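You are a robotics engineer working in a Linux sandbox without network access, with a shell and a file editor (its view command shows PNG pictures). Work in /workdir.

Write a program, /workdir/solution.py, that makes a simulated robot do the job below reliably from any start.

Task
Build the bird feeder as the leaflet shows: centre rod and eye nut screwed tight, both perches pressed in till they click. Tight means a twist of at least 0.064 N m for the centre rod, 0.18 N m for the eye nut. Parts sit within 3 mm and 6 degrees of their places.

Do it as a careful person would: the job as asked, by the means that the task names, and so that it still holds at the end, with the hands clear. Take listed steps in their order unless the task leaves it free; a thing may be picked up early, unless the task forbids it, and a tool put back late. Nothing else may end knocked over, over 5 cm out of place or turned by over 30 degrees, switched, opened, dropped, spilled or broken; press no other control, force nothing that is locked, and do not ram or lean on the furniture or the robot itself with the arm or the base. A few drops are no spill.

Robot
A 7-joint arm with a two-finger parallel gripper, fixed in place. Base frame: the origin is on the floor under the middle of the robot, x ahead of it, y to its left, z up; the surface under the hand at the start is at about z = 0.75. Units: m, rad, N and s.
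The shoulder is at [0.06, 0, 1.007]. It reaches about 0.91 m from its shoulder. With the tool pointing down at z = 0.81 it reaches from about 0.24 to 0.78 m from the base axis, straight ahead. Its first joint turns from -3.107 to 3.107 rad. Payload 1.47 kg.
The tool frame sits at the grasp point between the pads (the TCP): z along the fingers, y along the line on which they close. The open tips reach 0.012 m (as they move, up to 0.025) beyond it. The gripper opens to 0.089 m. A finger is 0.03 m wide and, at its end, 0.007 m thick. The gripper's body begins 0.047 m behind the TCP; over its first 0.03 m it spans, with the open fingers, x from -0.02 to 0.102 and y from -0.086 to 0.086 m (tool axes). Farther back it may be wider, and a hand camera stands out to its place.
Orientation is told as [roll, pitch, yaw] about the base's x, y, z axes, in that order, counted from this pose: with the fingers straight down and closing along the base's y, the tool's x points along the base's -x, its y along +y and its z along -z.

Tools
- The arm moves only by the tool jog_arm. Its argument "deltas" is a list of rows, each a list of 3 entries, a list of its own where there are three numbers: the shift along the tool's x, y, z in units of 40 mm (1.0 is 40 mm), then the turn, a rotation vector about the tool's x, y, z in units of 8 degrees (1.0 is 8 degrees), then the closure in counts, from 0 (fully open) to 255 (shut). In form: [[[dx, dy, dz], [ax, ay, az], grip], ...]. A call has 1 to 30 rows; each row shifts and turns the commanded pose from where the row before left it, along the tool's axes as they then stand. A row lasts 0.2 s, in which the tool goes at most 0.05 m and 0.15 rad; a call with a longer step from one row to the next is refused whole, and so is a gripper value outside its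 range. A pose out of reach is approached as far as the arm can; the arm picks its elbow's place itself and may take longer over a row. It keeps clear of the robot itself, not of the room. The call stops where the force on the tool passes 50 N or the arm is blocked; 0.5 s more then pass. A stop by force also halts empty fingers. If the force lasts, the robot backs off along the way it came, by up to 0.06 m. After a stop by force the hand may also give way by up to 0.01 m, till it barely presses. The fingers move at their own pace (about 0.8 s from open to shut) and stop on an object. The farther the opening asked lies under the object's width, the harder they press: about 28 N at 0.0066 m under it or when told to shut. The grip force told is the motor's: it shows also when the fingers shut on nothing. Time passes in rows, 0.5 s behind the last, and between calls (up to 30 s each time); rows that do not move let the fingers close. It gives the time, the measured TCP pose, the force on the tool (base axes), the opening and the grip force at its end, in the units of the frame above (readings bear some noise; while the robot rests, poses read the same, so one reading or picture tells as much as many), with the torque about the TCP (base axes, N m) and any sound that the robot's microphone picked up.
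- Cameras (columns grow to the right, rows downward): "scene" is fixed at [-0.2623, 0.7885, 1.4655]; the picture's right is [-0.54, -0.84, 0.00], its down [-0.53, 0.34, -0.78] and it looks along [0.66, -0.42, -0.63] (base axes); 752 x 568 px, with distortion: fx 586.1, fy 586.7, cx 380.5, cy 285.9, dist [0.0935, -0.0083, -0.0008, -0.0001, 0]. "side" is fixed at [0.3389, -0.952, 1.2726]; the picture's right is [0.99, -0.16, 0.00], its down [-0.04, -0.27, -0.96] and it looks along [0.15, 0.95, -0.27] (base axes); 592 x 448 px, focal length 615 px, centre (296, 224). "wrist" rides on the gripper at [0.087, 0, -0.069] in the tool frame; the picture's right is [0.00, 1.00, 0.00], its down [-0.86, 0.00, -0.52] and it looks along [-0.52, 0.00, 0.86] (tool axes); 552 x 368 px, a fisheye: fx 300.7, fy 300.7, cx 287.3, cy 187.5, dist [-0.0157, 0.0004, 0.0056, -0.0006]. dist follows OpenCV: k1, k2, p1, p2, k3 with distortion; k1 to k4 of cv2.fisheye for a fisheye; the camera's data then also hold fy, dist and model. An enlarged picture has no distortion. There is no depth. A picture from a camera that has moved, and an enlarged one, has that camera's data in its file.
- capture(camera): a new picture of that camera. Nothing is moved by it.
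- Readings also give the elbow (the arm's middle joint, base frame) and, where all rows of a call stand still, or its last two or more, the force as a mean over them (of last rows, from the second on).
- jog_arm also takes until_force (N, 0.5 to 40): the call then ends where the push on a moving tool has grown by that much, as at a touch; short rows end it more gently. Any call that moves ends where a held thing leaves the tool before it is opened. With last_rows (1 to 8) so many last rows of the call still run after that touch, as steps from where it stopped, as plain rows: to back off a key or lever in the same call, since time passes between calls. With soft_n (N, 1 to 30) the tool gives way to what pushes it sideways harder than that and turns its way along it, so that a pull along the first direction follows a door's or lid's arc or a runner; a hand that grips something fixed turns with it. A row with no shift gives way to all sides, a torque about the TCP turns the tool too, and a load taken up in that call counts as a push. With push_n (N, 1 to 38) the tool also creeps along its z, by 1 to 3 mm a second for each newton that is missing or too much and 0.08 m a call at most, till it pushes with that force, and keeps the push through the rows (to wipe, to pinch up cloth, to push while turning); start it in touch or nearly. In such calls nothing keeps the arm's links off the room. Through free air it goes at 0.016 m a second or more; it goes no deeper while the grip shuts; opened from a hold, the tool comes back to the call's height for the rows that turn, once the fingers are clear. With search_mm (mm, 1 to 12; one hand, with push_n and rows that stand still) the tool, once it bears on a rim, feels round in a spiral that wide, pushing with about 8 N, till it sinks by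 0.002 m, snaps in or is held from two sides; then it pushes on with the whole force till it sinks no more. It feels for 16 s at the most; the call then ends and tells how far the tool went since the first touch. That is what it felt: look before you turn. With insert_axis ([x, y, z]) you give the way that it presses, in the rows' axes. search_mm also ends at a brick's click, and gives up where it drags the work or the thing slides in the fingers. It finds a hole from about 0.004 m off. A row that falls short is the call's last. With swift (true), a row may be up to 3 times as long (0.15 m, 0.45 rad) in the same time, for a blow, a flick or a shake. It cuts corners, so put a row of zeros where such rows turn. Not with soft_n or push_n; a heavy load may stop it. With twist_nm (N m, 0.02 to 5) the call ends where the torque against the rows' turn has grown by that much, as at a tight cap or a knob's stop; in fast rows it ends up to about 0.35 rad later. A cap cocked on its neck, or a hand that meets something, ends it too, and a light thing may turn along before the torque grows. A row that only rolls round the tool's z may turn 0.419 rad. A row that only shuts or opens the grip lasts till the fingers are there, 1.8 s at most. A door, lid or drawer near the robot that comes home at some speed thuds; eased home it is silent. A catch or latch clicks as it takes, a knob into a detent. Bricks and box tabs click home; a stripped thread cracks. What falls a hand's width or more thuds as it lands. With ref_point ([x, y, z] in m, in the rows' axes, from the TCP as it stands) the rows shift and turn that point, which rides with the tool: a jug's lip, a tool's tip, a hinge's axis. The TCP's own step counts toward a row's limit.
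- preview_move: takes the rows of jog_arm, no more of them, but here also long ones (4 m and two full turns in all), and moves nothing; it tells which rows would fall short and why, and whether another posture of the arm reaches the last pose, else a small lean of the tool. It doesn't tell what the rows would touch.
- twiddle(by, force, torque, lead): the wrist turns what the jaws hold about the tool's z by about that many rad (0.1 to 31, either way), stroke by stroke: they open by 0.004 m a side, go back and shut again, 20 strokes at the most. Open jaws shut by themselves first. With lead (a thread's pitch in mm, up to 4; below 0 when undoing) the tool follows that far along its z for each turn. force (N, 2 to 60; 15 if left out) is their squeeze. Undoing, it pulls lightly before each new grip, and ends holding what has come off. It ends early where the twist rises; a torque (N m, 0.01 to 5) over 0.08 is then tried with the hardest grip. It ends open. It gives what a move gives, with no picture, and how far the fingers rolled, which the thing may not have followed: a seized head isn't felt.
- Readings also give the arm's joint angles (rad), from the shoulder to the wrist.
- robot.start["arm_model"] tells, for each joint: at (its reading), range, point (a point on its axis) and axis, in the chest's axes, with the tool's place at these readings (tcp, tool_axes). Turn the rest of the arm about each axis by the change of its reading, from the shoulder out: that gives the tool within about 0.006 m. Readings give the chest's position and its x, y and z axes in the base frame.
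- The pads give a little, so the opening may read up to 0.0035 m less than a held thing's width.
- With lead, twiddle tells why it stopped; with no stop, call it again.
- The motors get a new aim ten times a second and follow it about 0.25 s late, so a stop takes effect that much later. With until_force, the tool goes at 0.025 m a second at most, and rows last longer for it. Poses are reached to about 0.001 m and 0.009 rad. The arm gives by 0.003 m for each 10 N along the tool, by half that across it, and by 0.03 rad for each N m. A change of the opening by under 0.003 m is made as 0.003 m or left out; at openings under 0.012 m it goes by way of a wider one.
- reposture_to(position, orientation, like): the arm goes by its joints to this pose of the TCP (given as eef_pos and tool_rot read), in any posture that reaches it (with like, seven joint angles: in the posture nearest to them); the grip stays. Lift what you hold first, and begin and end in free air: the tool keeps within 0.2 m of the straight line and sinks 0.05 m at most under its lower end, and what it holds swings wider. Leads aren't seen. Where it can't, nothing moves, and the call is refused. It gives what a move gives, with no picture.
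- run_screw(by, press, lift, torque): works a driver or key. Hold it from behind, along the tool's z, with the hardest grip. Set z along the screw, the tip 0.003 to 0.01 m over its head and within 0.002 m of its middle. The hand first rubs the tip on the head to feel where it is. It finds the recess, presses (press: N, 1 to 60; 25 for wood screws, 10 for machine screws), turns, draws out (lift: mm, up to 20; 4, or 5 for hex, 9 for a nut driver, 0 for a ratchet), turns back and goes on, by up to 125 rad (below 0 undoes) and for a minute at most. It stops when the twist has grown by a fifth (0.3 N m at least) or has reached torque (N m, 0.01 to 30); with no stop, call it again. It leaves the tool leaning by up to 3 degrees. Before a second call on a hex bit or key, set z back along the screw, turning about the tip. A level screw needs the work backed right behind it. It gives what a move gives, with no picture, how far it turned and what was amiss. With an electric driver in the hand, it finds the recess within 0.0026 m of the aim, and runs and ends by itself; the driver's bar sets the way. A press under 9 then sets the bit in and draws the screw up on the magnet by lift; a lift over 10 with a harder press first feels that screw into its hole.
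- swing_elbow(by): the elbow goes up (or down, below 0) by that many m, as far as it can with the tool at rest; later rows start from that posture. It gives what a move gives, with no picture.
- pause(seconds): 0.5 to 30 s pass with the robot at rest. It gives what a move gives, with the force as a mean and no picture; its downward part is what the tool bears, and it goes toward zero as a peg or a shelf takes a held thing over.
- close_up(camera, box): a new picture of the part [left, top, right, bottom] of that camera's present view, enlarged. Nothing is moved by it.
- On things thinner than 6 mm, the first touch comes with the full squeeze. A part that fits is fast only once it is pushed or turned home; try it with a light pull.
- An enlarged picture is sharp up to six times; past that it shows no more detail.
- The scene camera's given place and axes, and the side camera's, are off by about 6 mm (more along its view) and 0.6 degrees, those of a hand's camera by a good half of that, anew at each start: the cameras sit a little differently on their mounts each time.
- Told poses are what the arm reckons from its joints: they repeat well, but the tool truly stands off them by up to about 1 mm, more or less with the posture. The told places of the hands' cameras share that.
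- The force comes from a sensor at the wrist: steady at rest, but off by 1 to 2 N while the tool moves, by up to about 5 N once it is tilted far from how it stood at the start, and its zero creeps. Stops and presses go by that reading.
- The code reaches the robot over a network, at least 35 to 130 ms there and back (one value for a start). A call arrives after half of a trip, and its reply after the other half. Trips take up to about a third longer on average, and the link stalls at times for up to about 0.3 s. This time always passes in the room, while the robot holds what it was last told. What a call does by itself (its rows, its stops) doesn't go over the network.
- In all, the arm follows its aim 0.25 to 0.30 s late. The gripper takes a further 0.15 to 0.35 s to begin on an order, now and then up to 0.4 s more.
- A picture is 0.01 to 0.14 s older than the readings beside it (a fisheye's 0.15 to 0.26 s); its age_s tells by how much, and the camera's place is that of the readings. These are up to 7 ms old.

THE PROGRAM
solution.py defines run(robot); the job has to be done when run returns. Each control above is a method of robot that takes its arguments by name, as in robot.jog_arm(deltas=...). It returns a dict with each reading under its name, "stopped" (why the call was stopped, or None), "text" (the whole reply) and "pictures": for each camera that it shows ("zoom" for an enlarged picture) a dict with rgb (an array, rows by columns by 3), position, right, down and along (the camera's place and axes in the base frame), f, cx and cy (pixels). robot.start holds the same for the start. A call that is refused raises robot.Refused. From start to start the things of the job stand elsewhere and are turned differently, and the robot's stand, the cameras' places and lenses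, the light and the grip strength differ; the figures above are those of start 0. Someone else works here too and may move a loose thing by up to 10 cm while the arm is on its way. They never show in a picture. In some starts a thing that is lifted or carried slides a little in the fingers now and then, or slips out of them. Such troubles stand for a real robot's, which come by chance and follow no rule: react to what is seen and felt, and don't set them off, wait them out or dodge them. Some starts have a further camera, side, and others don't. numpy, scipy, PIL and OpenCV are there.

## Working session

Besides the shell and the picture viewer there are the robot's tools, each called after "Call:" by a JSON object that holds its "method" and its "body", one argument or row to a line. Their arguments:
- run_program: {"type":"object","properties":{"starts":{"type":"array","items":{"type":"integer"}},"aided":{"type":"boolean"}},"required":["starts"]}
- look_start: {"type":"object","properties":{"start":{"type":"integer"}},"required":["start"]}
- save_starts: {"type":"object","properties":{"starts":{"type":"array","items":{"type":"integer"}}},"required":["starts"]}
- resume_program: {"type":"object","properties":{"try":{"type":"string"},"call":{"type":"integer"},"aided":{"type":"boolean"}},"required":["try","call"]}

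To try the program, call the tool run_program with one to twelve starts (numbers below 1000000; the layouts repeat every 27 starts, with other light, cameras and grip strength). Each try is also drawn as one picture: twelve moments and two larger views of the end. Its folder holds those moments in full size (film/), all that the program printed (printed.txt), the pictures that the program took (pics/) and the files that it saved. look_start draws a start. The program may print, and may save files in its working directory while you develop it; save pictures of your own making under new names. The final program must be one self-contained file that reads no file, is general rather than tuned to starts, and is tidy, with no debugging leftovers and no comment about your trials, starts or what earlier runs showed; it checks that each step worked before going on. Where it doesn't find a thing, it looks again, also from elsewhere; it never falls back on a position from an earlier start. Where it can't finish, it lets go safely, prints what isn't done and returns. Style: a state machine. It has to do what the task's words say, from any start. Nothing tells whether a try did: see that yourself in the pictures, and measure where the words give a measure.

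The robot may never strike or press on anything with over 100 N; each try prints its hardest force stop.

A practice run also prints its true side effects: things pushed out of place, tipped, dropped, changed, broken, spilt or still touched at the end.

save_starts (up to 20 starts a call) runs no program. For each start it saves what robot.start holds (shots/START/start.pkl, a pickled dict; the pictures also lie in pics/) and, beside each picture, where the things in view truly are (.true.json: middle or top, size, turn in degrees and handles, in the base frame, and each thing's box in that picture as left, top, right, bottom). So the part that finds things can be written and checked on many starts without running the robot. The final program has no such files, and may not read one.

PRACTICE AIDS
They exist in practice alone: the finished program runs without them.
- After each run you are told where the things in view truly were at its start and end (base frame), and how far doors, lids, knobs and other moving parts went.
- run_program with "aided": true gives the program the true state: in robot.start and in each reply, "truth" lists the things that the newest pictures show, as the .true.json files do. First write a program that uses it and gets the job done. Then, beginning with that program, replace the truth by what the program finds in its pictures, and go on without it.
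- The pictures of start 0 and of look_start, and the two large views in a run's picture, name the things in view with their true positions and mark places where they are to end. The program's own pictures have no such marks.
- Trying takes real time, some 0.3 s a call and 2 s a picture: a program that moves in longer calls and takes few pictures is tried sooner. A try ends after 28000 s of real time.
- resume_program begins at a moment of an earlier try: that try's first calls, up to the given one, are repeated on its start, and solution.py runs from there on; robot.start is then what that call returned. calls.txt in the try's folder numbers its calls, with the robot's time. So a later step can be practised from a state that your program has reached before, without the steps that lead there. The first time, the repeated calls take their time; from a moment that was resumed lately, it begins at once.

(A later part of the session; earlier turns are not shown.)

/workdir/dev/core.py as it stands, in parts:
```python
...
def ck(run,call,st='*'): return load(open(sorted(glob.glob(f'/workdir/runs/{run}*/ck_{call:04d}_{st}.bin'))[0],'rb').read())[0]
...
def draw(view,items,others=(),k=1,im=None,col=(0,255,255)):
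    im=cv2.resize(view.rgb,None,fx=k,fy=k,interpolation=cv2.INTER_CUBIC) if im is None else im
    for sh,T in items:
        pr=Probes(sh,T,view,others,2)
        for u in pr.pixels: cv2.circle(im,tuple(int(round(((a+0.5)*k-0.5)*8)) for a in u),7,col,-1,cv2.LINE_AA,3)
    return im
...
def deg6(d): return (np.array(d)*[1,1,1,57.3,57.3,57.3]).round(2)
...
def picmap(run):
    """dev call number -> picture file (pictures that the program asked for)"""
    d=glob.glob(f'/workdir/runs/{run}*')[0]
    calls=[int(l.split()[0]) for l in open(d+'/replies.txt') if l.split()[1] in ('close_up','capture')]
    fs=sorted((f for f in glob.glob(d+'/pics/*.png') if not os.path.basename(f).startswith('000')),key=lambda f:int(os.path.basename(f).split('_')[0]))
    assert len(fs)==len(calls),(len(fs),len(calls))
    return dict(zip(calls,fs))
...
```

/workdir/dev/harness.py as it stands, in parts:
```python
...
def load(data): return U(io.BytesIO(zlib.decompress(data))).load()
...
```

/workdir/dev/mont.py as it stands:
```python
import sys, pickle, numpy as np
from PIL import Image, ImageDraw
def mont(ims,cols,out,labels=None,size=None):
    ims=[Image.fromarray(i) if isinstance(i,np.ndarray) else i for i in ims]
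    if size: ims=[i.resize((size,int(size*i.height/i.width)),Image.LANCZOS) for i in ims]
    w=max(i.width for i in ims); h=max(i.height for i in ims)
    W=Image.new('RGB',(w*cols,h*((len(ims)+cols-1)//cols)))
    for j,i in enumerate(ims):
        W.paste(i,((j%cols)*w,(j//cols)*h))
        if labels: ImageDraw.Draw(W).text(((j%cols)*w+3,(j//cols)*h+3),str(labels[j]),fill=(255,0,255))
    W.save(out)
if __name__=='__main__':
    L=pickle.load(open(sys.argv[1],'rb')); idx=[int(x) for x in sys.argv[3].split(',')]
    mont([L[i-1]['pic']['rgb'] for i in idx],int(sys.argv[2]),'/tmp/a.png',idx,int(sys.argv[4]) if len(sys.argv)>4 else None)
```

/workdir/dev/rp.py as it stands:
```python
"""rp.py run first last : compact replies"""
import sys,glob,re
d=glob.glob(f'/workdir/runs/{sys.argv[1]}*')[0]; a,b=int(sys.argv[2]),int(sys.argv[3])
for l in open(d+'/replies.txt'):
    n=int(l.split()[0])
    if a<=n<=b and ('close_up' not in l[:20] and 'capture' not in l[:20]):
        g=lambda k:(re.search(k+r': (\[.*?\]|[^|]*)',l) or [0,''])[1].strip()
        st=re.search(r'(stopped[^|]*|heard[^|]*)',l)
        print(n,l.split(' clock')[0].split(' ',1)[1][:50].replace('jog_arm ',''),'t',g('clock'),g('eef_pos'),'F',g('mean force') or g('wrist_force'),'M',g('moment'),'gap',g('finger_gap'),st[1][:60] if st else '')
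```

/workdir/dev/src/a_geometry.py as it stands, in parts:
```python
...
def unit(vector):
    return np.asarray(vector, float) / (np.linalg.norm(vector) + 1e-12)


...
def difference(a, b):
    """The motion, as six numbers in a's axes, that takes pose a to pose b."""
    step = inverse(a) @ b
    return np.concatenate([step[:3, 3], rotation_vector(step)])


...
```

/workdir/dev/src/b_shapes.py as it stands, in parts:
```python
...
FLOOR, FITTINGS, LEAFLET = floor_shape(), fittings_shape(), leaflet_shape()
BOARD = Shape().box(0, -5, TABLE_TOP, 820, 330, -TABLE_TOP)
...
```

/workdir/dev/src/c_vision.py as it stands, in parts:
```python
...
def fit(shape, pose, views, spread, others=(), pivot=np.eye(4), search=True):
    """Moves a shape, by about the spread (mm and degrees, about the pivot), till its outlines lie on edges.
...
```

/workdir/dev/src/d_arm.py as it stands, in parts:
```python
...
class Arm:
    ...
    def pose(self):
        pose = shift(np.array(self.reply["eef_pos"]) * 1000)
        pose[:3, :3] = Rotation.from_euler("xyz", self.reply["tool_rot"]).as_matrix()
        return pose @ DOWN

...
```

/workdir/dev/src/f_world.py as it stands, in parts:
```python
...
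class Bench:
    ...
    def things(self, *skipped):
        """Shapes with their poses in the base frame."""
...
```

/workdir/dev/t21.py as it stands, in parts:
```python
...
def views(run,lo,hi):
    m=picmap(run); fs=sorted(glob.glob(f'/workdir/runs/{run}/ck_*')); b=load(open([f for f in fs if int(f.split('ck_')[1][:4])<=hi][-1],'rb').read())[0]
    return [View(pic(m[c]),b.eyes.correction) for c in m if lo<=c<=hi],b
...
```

```bash
cd /workdir/runs; awk '/lower seed wedge/{p=1} /take seed wedge/{if(p)c++} c>0{exit} p' 024_start26/trace.txt | cut -c1-170; echo; for s in 22 23; do awk '/choose roof/{p=1} p' 024_start$s/trace.txt | head -14 | cut -c1-170; grep "found eye" 024_start$s/trace.txt; done; echo; head -50 024_start21/trace.txt | cut -c1-150 | tail -36; head -8 024_start18/trace.txt;  head -8 024_start25/trace.txt
```

```text
    [172] t=314 lower seed wedge
    down 101.25 [ -0.43  -0.99 101.25  -0.22   0.17   0.07] [-0.2  0.   0. ] 35.90 stopped in row 15: t
    felt 20.56 [ 1.74 -2.78 20.56 -0.49  1.26  0.06] [-0.61 -0.1   1.67] 35.90 
    down 4.60 [ 1.47 -2.72  4.61 -0.49  1.38  0.06] [-0.4  0.1 -1.4] 35.90 stopped in row 6: th
    felt -2.15 [ 1.84 -3.75 -2.14 -0.13  1.26  1.03] [0.02 0.27 6.47] 35.90 
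    down -2.10 [ 1.7  -4.   -2.09 -0.24  1.38  1.1 ] [-1.2 -0.4  2.1] 35.90 stopped in row 1: th
    [179] t=354 release seed wedge
    [182] t=358 check seed wedge
    check 3 0.49 610.21 [ 0.34 -1.24  0.57  2.18 -0.03  0.1 ] TRUE [-0.  0. -0.] tilt 0/0
    check 4 0.52 911.05 [ 0.25 -1.4   0.71  1.51 -0.06  0.16] TRUE [-0.  0. -0.] tilt 0/0
    check 5 0.54 1239.33 [ 0.3  -1.44  0.85  1.89 -0.09  0.13] TRUE [-0.  0. -0.] tilt 0/0
    check 6 0.49 1487.83 [ 0.37 -1.41  0.78  1.86 -0.28  0.04] TRUE [-0.  0. -0.] tilt 0/0
    SETBACK it does not sit in its place
    [205] t=406 recover seed wedge
    [207] t=409 locate seed wedge
    seen at 0.71
    moved [-0.1  -1.83  0.63 -2.1   0.09  0.22] TRUE [-0.3  2.6 -1.4] tilt 0/0

    [651] t=1013 choose roof
    [651] t=1013 locate eye nut
    hunt 2 [0.28, 0.2, 0.14, 0.13, 0.13, 0.15, 0.01, 0.06, 0.04, 0.04, -0.02, 0.0, -0.05, -0.03, 0.28, 0.3, 0.28, 0.3, 0.51, 0.5, 0.51, 0.27] 0.69
    moved [ -0.92   1.99   0.79   4.54   3.78 -10.25] TRUE [-1.1 -0.  -0.4] tilt 87/87
    [660] t=1030 take eye nut
    SETBACK no grip was found
    [660] t=1030 recover eye nut
    [662] t=1037 locate eye nut
    hunt 2 [0.3, 0.3, 0.14, 0.14, 0.14, 0.14, 0.02, 0.02, -0.03, 0.01, -0.01, -0.01, -0.02, -0.03, 0.3, 0.3, 0.3, 0.3, 0.57, 0.57, 0.57, 0.57] 0.76
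    moved [ 0.23 -0.51  0.37 -0.87 -0.35 -0.83] TRUE [-0.7 -0.2 -0.3] tilt 87/86
    [668] t=1047 take eye nut
    SETBACK no grip was found
    [668] t=1047 recover eye nut
    [670] t=1053 locate eye nut
    found eye nut [-187.69 -196.54   -4.84] 81.35
    [616] t=990 choose roof
    [616] t=990 locate eye nut
    hunt 2 [0.65, 0.65, 0.34, 0.21, 0.35, 0.25, 0.22, 0.25, 0.03, 0.03, -0.03, 0.02, 0.01, 0.04, 0.65, 0.65, 0.65, 0.65, 0.63, 0.63, 0.63, 0.63] 0.70
    moved [-0.58 -0.21 -0.75  0.01  2.28 -0.63] TRUE [ 0.2  1.  -0.1] tilt 102/103
    [624] t=1005 take eye nut
    SETBACK no grip was found
    [624] t=1005 recover eye nut
    [626] t=1012 locate eye nut
    hunt 2 [0.6, 0.6, 0.35, 0.19, 0.34, 0.24, 0.25, 0.24, 0.03, 0.03, 0.0, -0.03, -0.04, -0.05, 0.6, 0.6, 0.6, 0.6, 0.58, 0.58, 0.58, 0.57] 0.67
    moved [-0.09  0.21 -0.24  0.06 -0.03  0.01] TRUE [ 0.1  1.2 -0.4] tilt 102/103
    [632] t=1020 take eye nut
    SETBACK no grip was found
    [632] t=1020 recover eye nut
    [634] t=1027 locate eye nut
    found eye nut [-40.88 113.18  12.04] 102.62

    found first seed cup [223.03  84.41  -0.13] 0.19
    hunt 4 [0.64, 0.51, 0.37, 0.33, 0.08, 0.09, 0.04, 0.01, 0.01, -0.05, 0.6, 0.65, 0.39, 0.57, 0.63, 0.35] 0.86
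    found second seed cup [  58.76 -130.28    0.46] 0.21
    hunt 8 [0.76, 0.63, 0.51, 0.35, 0.05, 0.09, 0.08, 0.0, 0.0, 0.0, 0.07, 0.06, 0.08, 0.1, 0.76, 0.61, 0.62, 0.73, 0.67, 0.66] 0.87
    found eye nut [-403.17   76.04   11.73] 102.65
    [43] t=62 choose 
    [43] t=62 locate centre rod
    seen at 0.85
    moved [-0.42  0.08  0.2  -0.03  0.04 -0.  ] TRUE [0.1 0.2 0. ] tilt 0/0
    [52] t=91 take centre rod
    plan 0.00 True [ 0.  0. 80.] [ 0.  0. -1.] 0.00 [-0.  0.  1.]
    hover 0.83 [-0.13  0.08  0.19  0.02  0.14  0.04]
    gap 12.00 [-0.39  0.1  -0.3 ] [-0.02  0.09  0.55  0.15  0.16 -0.02] None
    [57] t=99 lift centre rod
    in hand 0.85 0.85 191.37 [-0.   -0.08 -0.15] [-0.17  0.   -0.18 -0.    0.04 -0.  ] TRUE [ 0.4  0.5 -0.3] tilt 0/0
    [62] t=102 carry centre rod
    SETBACK it slipped out of the fingers
    [63] t=106 recover centre rod
    [65] t=109 search centre rod
    seen at 0.33
    hunt 3 [0.0, 0.0, 0.0, 0.0, 0.0, 0.0, 0.0, 0.0, 0.0] 0.00
    hunt 3 [0.01, 0.01, -0.03, 0.01, 0.02, -0.01, 0.01, 0.02, 0.01] 0.31
    hunt 2 [0.0, 0.0, 0.0, 0.0, 0.0, 0.0] 0.00
    hunt 0 [] None
    hunt 8 [0.0, 0.0, 0.0, 0.0, 0.0, -0.0, 0.0, 0.0, 0.0, 0.0, 0.0, 0.0] 0.00
    hunt 2 [0.07, 0.02, 0.06, 0.02, 0.07, 0.04] 0.29
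    hunt 2 [0.06, -0.01, 0.06, -0.01, 0.06, 0.02] 0.38
    hunt 2 [0.02, 0.01, 0.01, 0.01, 0.03, 0.0] 0.20
    hunt 2 [0.04, 0.01, 0.03, 0.01, 0.03, 0.0] 0.23
    hunt 2 [0.0, 0.01, 0.02, 0.01, 0.05, 0.01] 0.34
    hunt 3 [0.02, 0.0, -0.24, 0.02, 0.02, -0.26, 0.06, 0.02, -0.32] 0.24
    hunt 2 [0.01, 0.02, 0.02, 0.02, 0.02, 0.02] 0.45
    SETBACK reposture_to was refused: it found no way there; nothing moved
    [177] t=285 recover centre rod
    [179] t=287 search centre rod
    hunt 8 [0.0, 0.0, 0.0, 0.0, 0.0, -0.0, 0.0, 0.0, 0.0, 0.0, 0.0, 0.0] 0.00
    [0] t=0 find_board 
    [0] t=0 calibrate 
    [17] t=25 touch_floor 
    calibrated 0.13 [368.85 352.35 763.84] [-3.2   1.39 -1.8  -0.07 -0.05  1.32]
    SETBACK the floor is not where it was seen
    [24] t=47 recover 
    [26] t=50 find_board 
    [26] t=50 calibrate 
    [0] t=0 find_board 
    [0] t=0 calibrate 
    SETBACK the floor is not seen well enough
    [19] t=28 recover 
    [21] t=31 find_board 
    [21] t=31 calibrate 
    [38] t=56 touch_floor 
    calibrated 0.11 [402.58 387.65 762.13] [ 0.84 -0.61  2.44 -0.21 -0.14  0.27]
```

```bash
cd /workdir/dev; python rp.py 024_start15 54 65; echo; python rp.py 024_start21 55 65; echo; python rp.py 024_start16 299 310; echo;  python rp.py 024_start25 213 224; echo; python rp.py 024_start7 250 262; grep -A12 "\[253\]" /workdir/runs/024_start7/trace.txt | cut -c1-170; grep "^63 " /workdir/runs/024_start21/replies.txt | cut -c1-700
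```

```text
54 {} 1 t 91.5 [0.2053, 0.3687, 0.9152] F [0.19, -0.52, 0.06] M [0.08, 0.04, 0.01] gap 0.0276 
56 {'until_force': 5} 10 t 94.3 [0.2057, 0.3685, 0.8677] F [0.3, -0.3, 0.2] M [0.06, 0.05, 0.01] gap 0.0276 
57 {} 1 t 95.7 [0.2056, 0.3685, 0.8678] F [0.32, -0.54, 0.12] M [0.07, 0.02, 0.01] gap 0.012 
58 {} 5 t 97.4 [0.2054, 0.3684, 0.8935] F [0.3, -0.5, -1.1] M [0.07, 0.05, 0.0] gap 0.012 
59 {} 2 t 98.6 [0.2054, 0.3686, 0.8934] F [0.24, -0.48, -1.17] M [0.09, 0.04, 0.0] gap 0.012 
63 {} 9 t 100.7 [0.2428, 0.3597, 0.9676] F [0.1, -0.5, -0.1] M [0.06, 0.03, 0.0] gap 0.0 stopped in row 5: the held thing left the tool; the commande
64 {} 1 t 102.2 [0.2431, 0.3595, 0.9675] F [0.25, -0.38, -0.07] M [0.04, 0.04, 0.01] gap 0.028 
65 {} 5 t 103.8 [0.2432, 0.3598, 0.9977] F [0.1, -0.6, -0.3] M [0.09, 0.03, 0.01] gap 0.028 

56 {'until_force': 5} 10 t 97.9 [0.2064, 0.3673, 0.8679] F [-0.3, 0.1, -0.4] M [-0.02, -0.06, 0.0] gap 0.0276 
57 {} 1 t 99.4 [0.2065, 0.3672, 0.8676] F [-0.39, 0.1, -0.3] M [0.0, -0.07, -0.01] gap 0.012 
58 {} 5 t 101.2 [0.2061, 0.3672, 0.8928] F [-0.3, 0.0, -1.2] M [-0.01, -0.06, 0.0] gap 0.012 
59 {} 2 t 102.3 [0.2062, 0.3672, 0.8925] F [-0.25, 0.11, -1.29] M [-0.03, -0.05, 0.0] gap 0.012 
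63 {} 9 t 105.5 [0.4037, 0.3164, 0.9669] F [0.2, -0.5, 0.3] M [0.05, 0.01, 0.0] gap 0.0 stopped in row 9: the held thing left the tool; the commande
64 {} 1 t 107.1 [0.4042, 0.3165, 0.967] F [-0.24, -0.01, 0.03] M [0.0, -0.04, -0.01] gap 0.0279 
65 {} 5 t 108.7 [0.4038, 0.3164, 0.9975] F [0.0, 0.3, -0.3] M [-0.05, 0.0, 0.01] gap 0.0279 

299 {} 1 t 504.4 [0.3024, 0.6646, 0.8794] F [-0.2, 0.4, 0.1] M [-0.05, -0.03, 0.01] gap 0.0195 
300 {} 2 t 505.4 [0.3024, 0.6644, 0.8791] F [-0.12, 0.34, -0.22] M [-0.06, -0.01, 0.01] gap 0.0195 
302 {'until_force': 5} 10 t 508.2 [0.3018, 0.6643, 0.8308] F [0.1, 0.4, -0.1] M [-0.06, 0.02, 0.01] gap 0.0195 
303 {} 1 t 509.4 [0.3019, 0.6644, 0.8309] F [0.11, 0.47, -0.04] M [-0.04, 0.0, -0.03] gap 0.0029 
304 {} 5 t 511.2 [0.3019, 0.6638, 0.8554] F [0.0, 0.2, -0.4] M [-0.03, -0.01, 0.0] gap 0.0029 
305 {} 2 t 512.2 [0.3016, 0.664, 0.8553] F [-0.04, 0.18, -0.33] M [-0.03, -0.01, 0.0] gap 0.0029 
308 {} 30 t 517.1 [0.3344, 0.5038, 1.0005] F [0.0, 0.5, -0.2] M [-0.08, 0.01, 0.01] gap 0.0 heard: thud 
309 {} 1 t 518.6 [0.3348, 0.5035, 1.0006] F [0.08, 0.26, -0.01] M [-0.02, 0.0, 0.01] gap 0.0187 
310 {} 5 t 520.2 [0.3346, 0.504, 1.031] F [-0.2, 0.2, -0.3] M [-0.04, -0.02, 0.0] gap 0.0187 

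213 {} 1 t 375.7 [0.228, 0.5733, 0.9201] F [0.36, 0.35, -0.09] M [-0.06, 0.03, 0.02] gap 0.0283 
215 {'until_force': 5} 10 t 378.4 [0.2276, 0.5737, 0.8717] F [0.6, 0.2, -0.2] M [-0.04, 0.09, 0.01] gap 0.0283 
216 {} 1 t 379.9 [0.2276, 0.5736, 0.8718] F [0.44, 0.2, -0.07] M [-0.04, 0.04, 0.0] gap 0.012 
217 {} 5 t 381.6 [0.2277, 0.5731, 0.8969] F [0.3, 0.2, -0.9] M [-0.03, 0.05, 0.0] gap 0.012 
218 {} 2 t 382.6 [0.2277, 0.5731, 0.8966] F [0.41, 0.31, -0.83] M [-0.04, 0.05, 0.01] gap 0.012 
222 {} 14 t 384.9 [0.2278, 0.5731, 1.023] F [0.4, 0.0, -0.6] M [-0.01, 0.07, 0.01] gap 0.0 stopped in row 5: the held thing left the tool; the commande
223 {} 1 t 386.5 [0.2274, 0.5735, 1.0232] F [0.45, 0.31, -0.17] M [-0.08, 0.08, 0.01] gap 0.0281 
224 {} 5 t 388.1 [0.2275, 0.5732, 1.0523] F [0.6, 0.2, -0.1] M [-0.04, 0.1, 0.01] gap 0.0281 

250 {} 11 t 438.4 [0.183, 0.5001, 0.9186] F [0.2, -0.1, 0.3] M [0.02, 0.04, 0.02] gap 0.0279 
252 {'until_force': 5} 10 t 441.2 [0.1812, 0.501, 0.8711] F [0.3, -0.1, 0.4] M [0.01, 0.05, 0.01] gap 0.0279 
253 {} 1 t 442.4 [0.1815, 0.5013, 0.8715] F [0.34, 0.01, 0.62] M [0.0, 0.05, 0.01] gap 0.012 
254 {} 5 t 444.2 [0.1808, 0.5009, 0.8968] F [0.3, 0.0, -0.3] M [0.0, 0.06, 0.01] gap 0.012 
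255 {} 2 t 445.2 [0.181, 0.501, 0.8965] F [0.4, 0.02, -0.27] M [0.01, 0.07, 0.01] gap 0.012 
259 {'until_force': 3} 9 t 448.1 [0.1815, 0.5017, 0.8823] F [0.3, 0.0, 0.4] M [0.02, 0.04, 0.01] gap 0.012 stopped in row 8: the force on the tool changed by as much a
260 {} 1 t 449.4 [0.1814, 0.5018, 0.8823] F [0.3, -0.07, 0.4] M [0.02, 0.05, 0.02] gap 0.0279 
261 {} 5 t 451.0 [0.1813, 0.5015, 0.9125] F [0.6, -0.3, 0.2] M [0.04, 0.1, 0.01] gap 0.0279 
262 {} 4 t 452.5 [0.1882, 0.5109, 1.0019] F [0.1, -0.8, 1.0] M [0.09, 0.08, 0.05] gap 0.0279 
    [253] t=442 lift second gable wall
    in hand 0.55 0.83 583.85 [0.01 0.29 0.29] [-1.18 -0.   11.5  -0.    0.21 -0.  ] TRUE [ -0.1   0.5 -11.6] tilt 1/0
    NOTE put back
    [258] t=445 set_down second gable wall
    set -0.62 [-0.81 -0.96 -0.62 -0.04 -0.14  0.01] [0.3 0.  0.4] 12.00 stopped in row 8: th
    [261] t=451 locate second gable wall
    seen at 0.84
    moved [-0.4   0.05  0.08  0.01 -0.07  0.16] TRUE [-0.6 -0.5 -0.3] tilt 0/0
    [268] t=459 take second gable wall
    plan 0.40 True [  0. -18.  80.] [ 0.  0. -1.] 0.00 [ 0. -0.  1.]
    hover 0.81 [-0.39  0.22  0.17  0.03 -0.09 -0.09]
    gap 12.00 [ 0.44 -0.26  0.29] [ 0.19  0.72  0.04 -0.22  0.02  0.3 ] None
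    [274] t=468 lift second gable wall
63 jog_arm {} 9 clock: 105.5 | eef_pos: [0.4037, 0.3164, 0.9669] | tool_rot: [0.0, 0.003, -0.783] | wrist_force: [0.2, -0.5, 0.3] | moment: [0.05, 0.01, 0.0] | finger_gap: 0.0 | grip_force: 22.5 | joint angles: [1.155, -0.005, -0.412, 2.047, 0.002, 1.1, -1.614] | elbow: [0.0982, 0.034, 1.2999] | joints allow a turn about the tool's z of: [4.538, -1.396] | chest position: [-0.0002, -0.0003, 1.0071] | chest axes: [[1.0, 0.0001, 0.0001], [-0.0001, 1.0, 0.0001], [-0.0001, -0.0001, 1.0]] | stopped in row 9: the held thing left the tool; the commanded pose is now the measured one
```

```bash
cd /workdir/dev; cat > /tmp/t.py <<'EOF'
import sys; sys.path.insert(0,'/workdir/dev')
from core import *
from PIL import Image
b=ck('024_start26',205,'recover'); part=b.part
for v in b.views:
    s=fit(FLOOR,b.bench.board,[v],(2.5,2.5,.2,.05,.05,1),b.bench.things(FLOOR,BOARD)); print(s.share,s.length,deg6(difference(b.bench.board,s.pose)))
ims=[Image.fromarray(draw(v,[(part.shape,b.bench.board@part.place)],b.bench.things(part))) for v in b.views[:2]]
for run,c in (('024_start22',668),('024_start23',632)):
    b=ck(run,c,'take'); ims+=[Image.fromarray(draw(v,[(b.part.shape,b.bench.pose(b.part))],b.bench.things(b.part))) for v in b.views[:1]]
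for run in ('024_start22','024_start23'):
    ims.append(Image.open(sorted(glob.glob(f'/workdir/runs/{run}/film/*'))[-1]))
mont(ims,3,'/tmp/a.png',None,520)
EOF
python /tmp/t.py; python rp.py 024_start18 17 24; ls /workdir/runs/024_start22/film
```

```text
0.7987246139220899 405.6829474058635 [-0.02 -1.61  0.59  0.05 -0.05  0.09]
0.5588145693010291 546.6267243038053 [ 3.55  1.69 -0.32 -0.01 -0.12  0.23]
0.6650384874344134 268.78326491860844 [ 5.69  0.36 -0.13  0.   -0.05  0.27]
0.9184033442959102 368.0 [ 0.41 -2.78  0.96  0.13  0.03  0.2 ]
0.8737849320264421 328.0 [ 0.35 -2.31  0.79  0.04 -0.01  0.27]
0.8591860245456931 366.0 [ 0.43 -3.28  1.13  0.01  0.02  0.23]
18 {} 30 t 33.5 [0.3114, 0.3622, 0.8987] F [-0.3, -0.2, -0.2] M [0.04, -0.05, 0.01] gap 0.0 
19 {} 17 t 37.5 [0.2698, 0.3801, 0.8867] F [-0.1, -0.2, 0.0] M [0.04, -0.01, 0.0] gap 0.0 
20 {} 2 t 38.5 [0.2697, 0.3801, 0.833] F [0.2, 0.5, -0.3] M [-0.06, 0.02, 0.0] gap 0.0 
21 {} 1 t 39.3 [0.2713, 0.3791, 0.831] F [0.4, -0.2, -0.5] M [0.02, 0.05, -0.01] gap 0.0 
22 {} 2 t 40.3 [0.2714, 0.3792, 0.8311] F [0.22, -0.19, -0.31] M [0.05, 0.04, -0.01] gap 0.0 
23 {'until_force': 2} 21 t 45.1 [0.2717, 0.3794, 0.8058] F [-0.1, 0.1, 0.6] M [-0.02, -0.03, 0.0] gap 0.0 
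24 {} 5 t 46.7 [0.2711, 0.3793, 0.8362] F [0.4, 0.2, 0.0] M [-0.03, 0.05, 0.0] gap 0.0 
00_0s.png
01_41s.png
02_87s.png
03_130s.png
04_195s.png
05_277s.png
06_387s.png
07_532s.png
08_742s.png
09_869s.png
10_1020s.png
11_1152s.png
```

View /tmp/a.png

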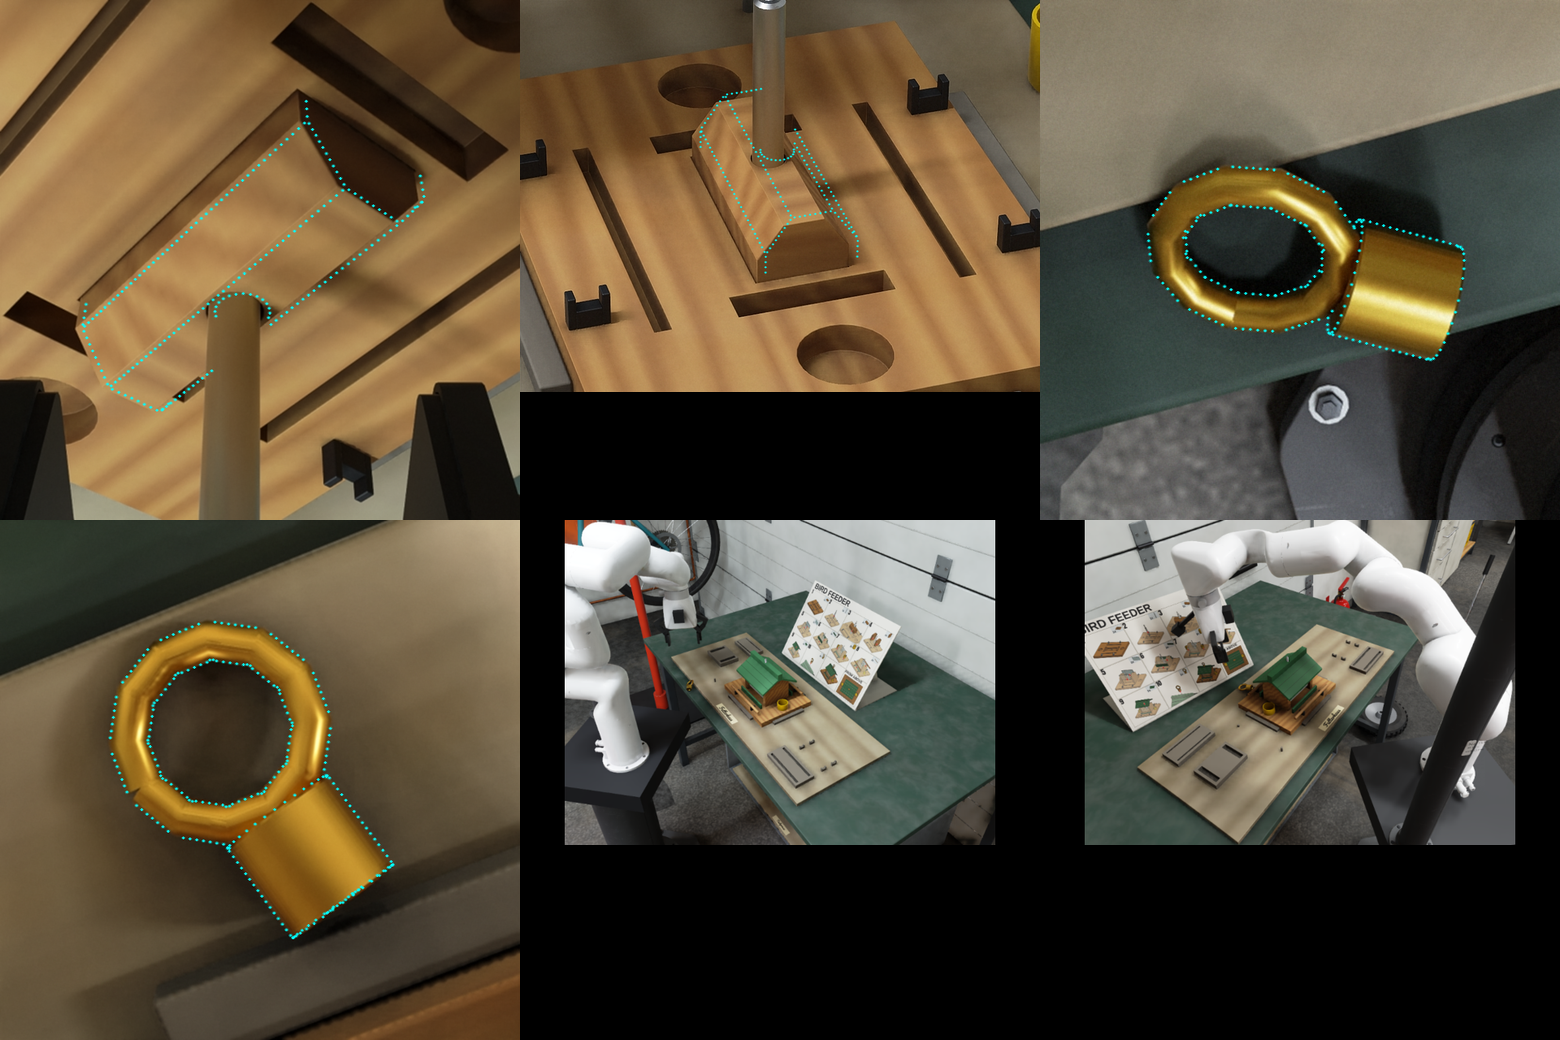

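```bash
cd /workdir/dev; cat > /tmp/t.py <<'EOF'
import sys; sys.path.insert(0,'/workdir/dev')
from core import *
from PIL import Image
ims=[];lab=[]
for run,a,c in (('024_start15',65,(285,427,768)),('024_start21',65,(336,336,853)),('024_start16',310,(323,489,777)),('024_start25',224,(206,605,813))):
    pm=picmap(run); out=[]
    for k in sorted(pm):
        if k>a:
            p=json.load(open(pm[k][:-4]+'.json')); d=np.array(c)-np.array(p['position'])*1000
            cos=unit(d)@p['along']; u=p['f']*np.array([d@p['right'],d@p['down']])/(d@p['along'])+[p['cx'],p['cy']]
            if cos>0 and (u>60).all() and (u<490).all() and np.linalg.norm(d)<520: out.append((k,int(p['f']),int(np.linalg.norm(d))))
    print(run,out[:14])
    for k,_,_ in out[:3]: ims.append(Image.open(pm[k])); lab.append(f'{run[9:]}:{k}')
mont(ims,4,'/tmp/a.png',lab,450)
EOF
python /tmp/t.py
```

```text
024_start15 [(74, 515, 383), (87, 913, 285), (90, 890, 282), (93, 424, 411), (96, 424, 377), (147, 921, 285), (151, 890, 275), (192, 927, 285), (195, 894, 287), (200, 921, 452), (216, 514, 383), (229, 920, 286), (232, 890, 284), (235, 423, 412)]
024_start21 [(75, 507, 299), (101, 424, 296), (186, 425, 296), (266, 425, 296), (346, 425, 296), (418, 424, 295)]
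024_start16 [(313, 517, 366), (319, 423, 366), (331, 1027, 255), (336, 998, 239), (342, 1033, 456), (345, 979, 448), (350, 515, 365), (356, 425, 366), (367, 1033, 256), (370, 990, 239), (376, 1035, 457), (380, 972, 447), (385, 514, 365), (391, 423, 365)]
024_start25 [(227, 951, 289), (230, 926, 263), (233, 497, 332), (236, 926, 287), (241, 938, 306), (246, 924, 288), (249, 946, 307), (254, 919, 287), (259, 945, 308), (264, 924, 288), (267, 940, 308), (272, 920, 288), (275, 945, 307), (280, 920, 290)]
```

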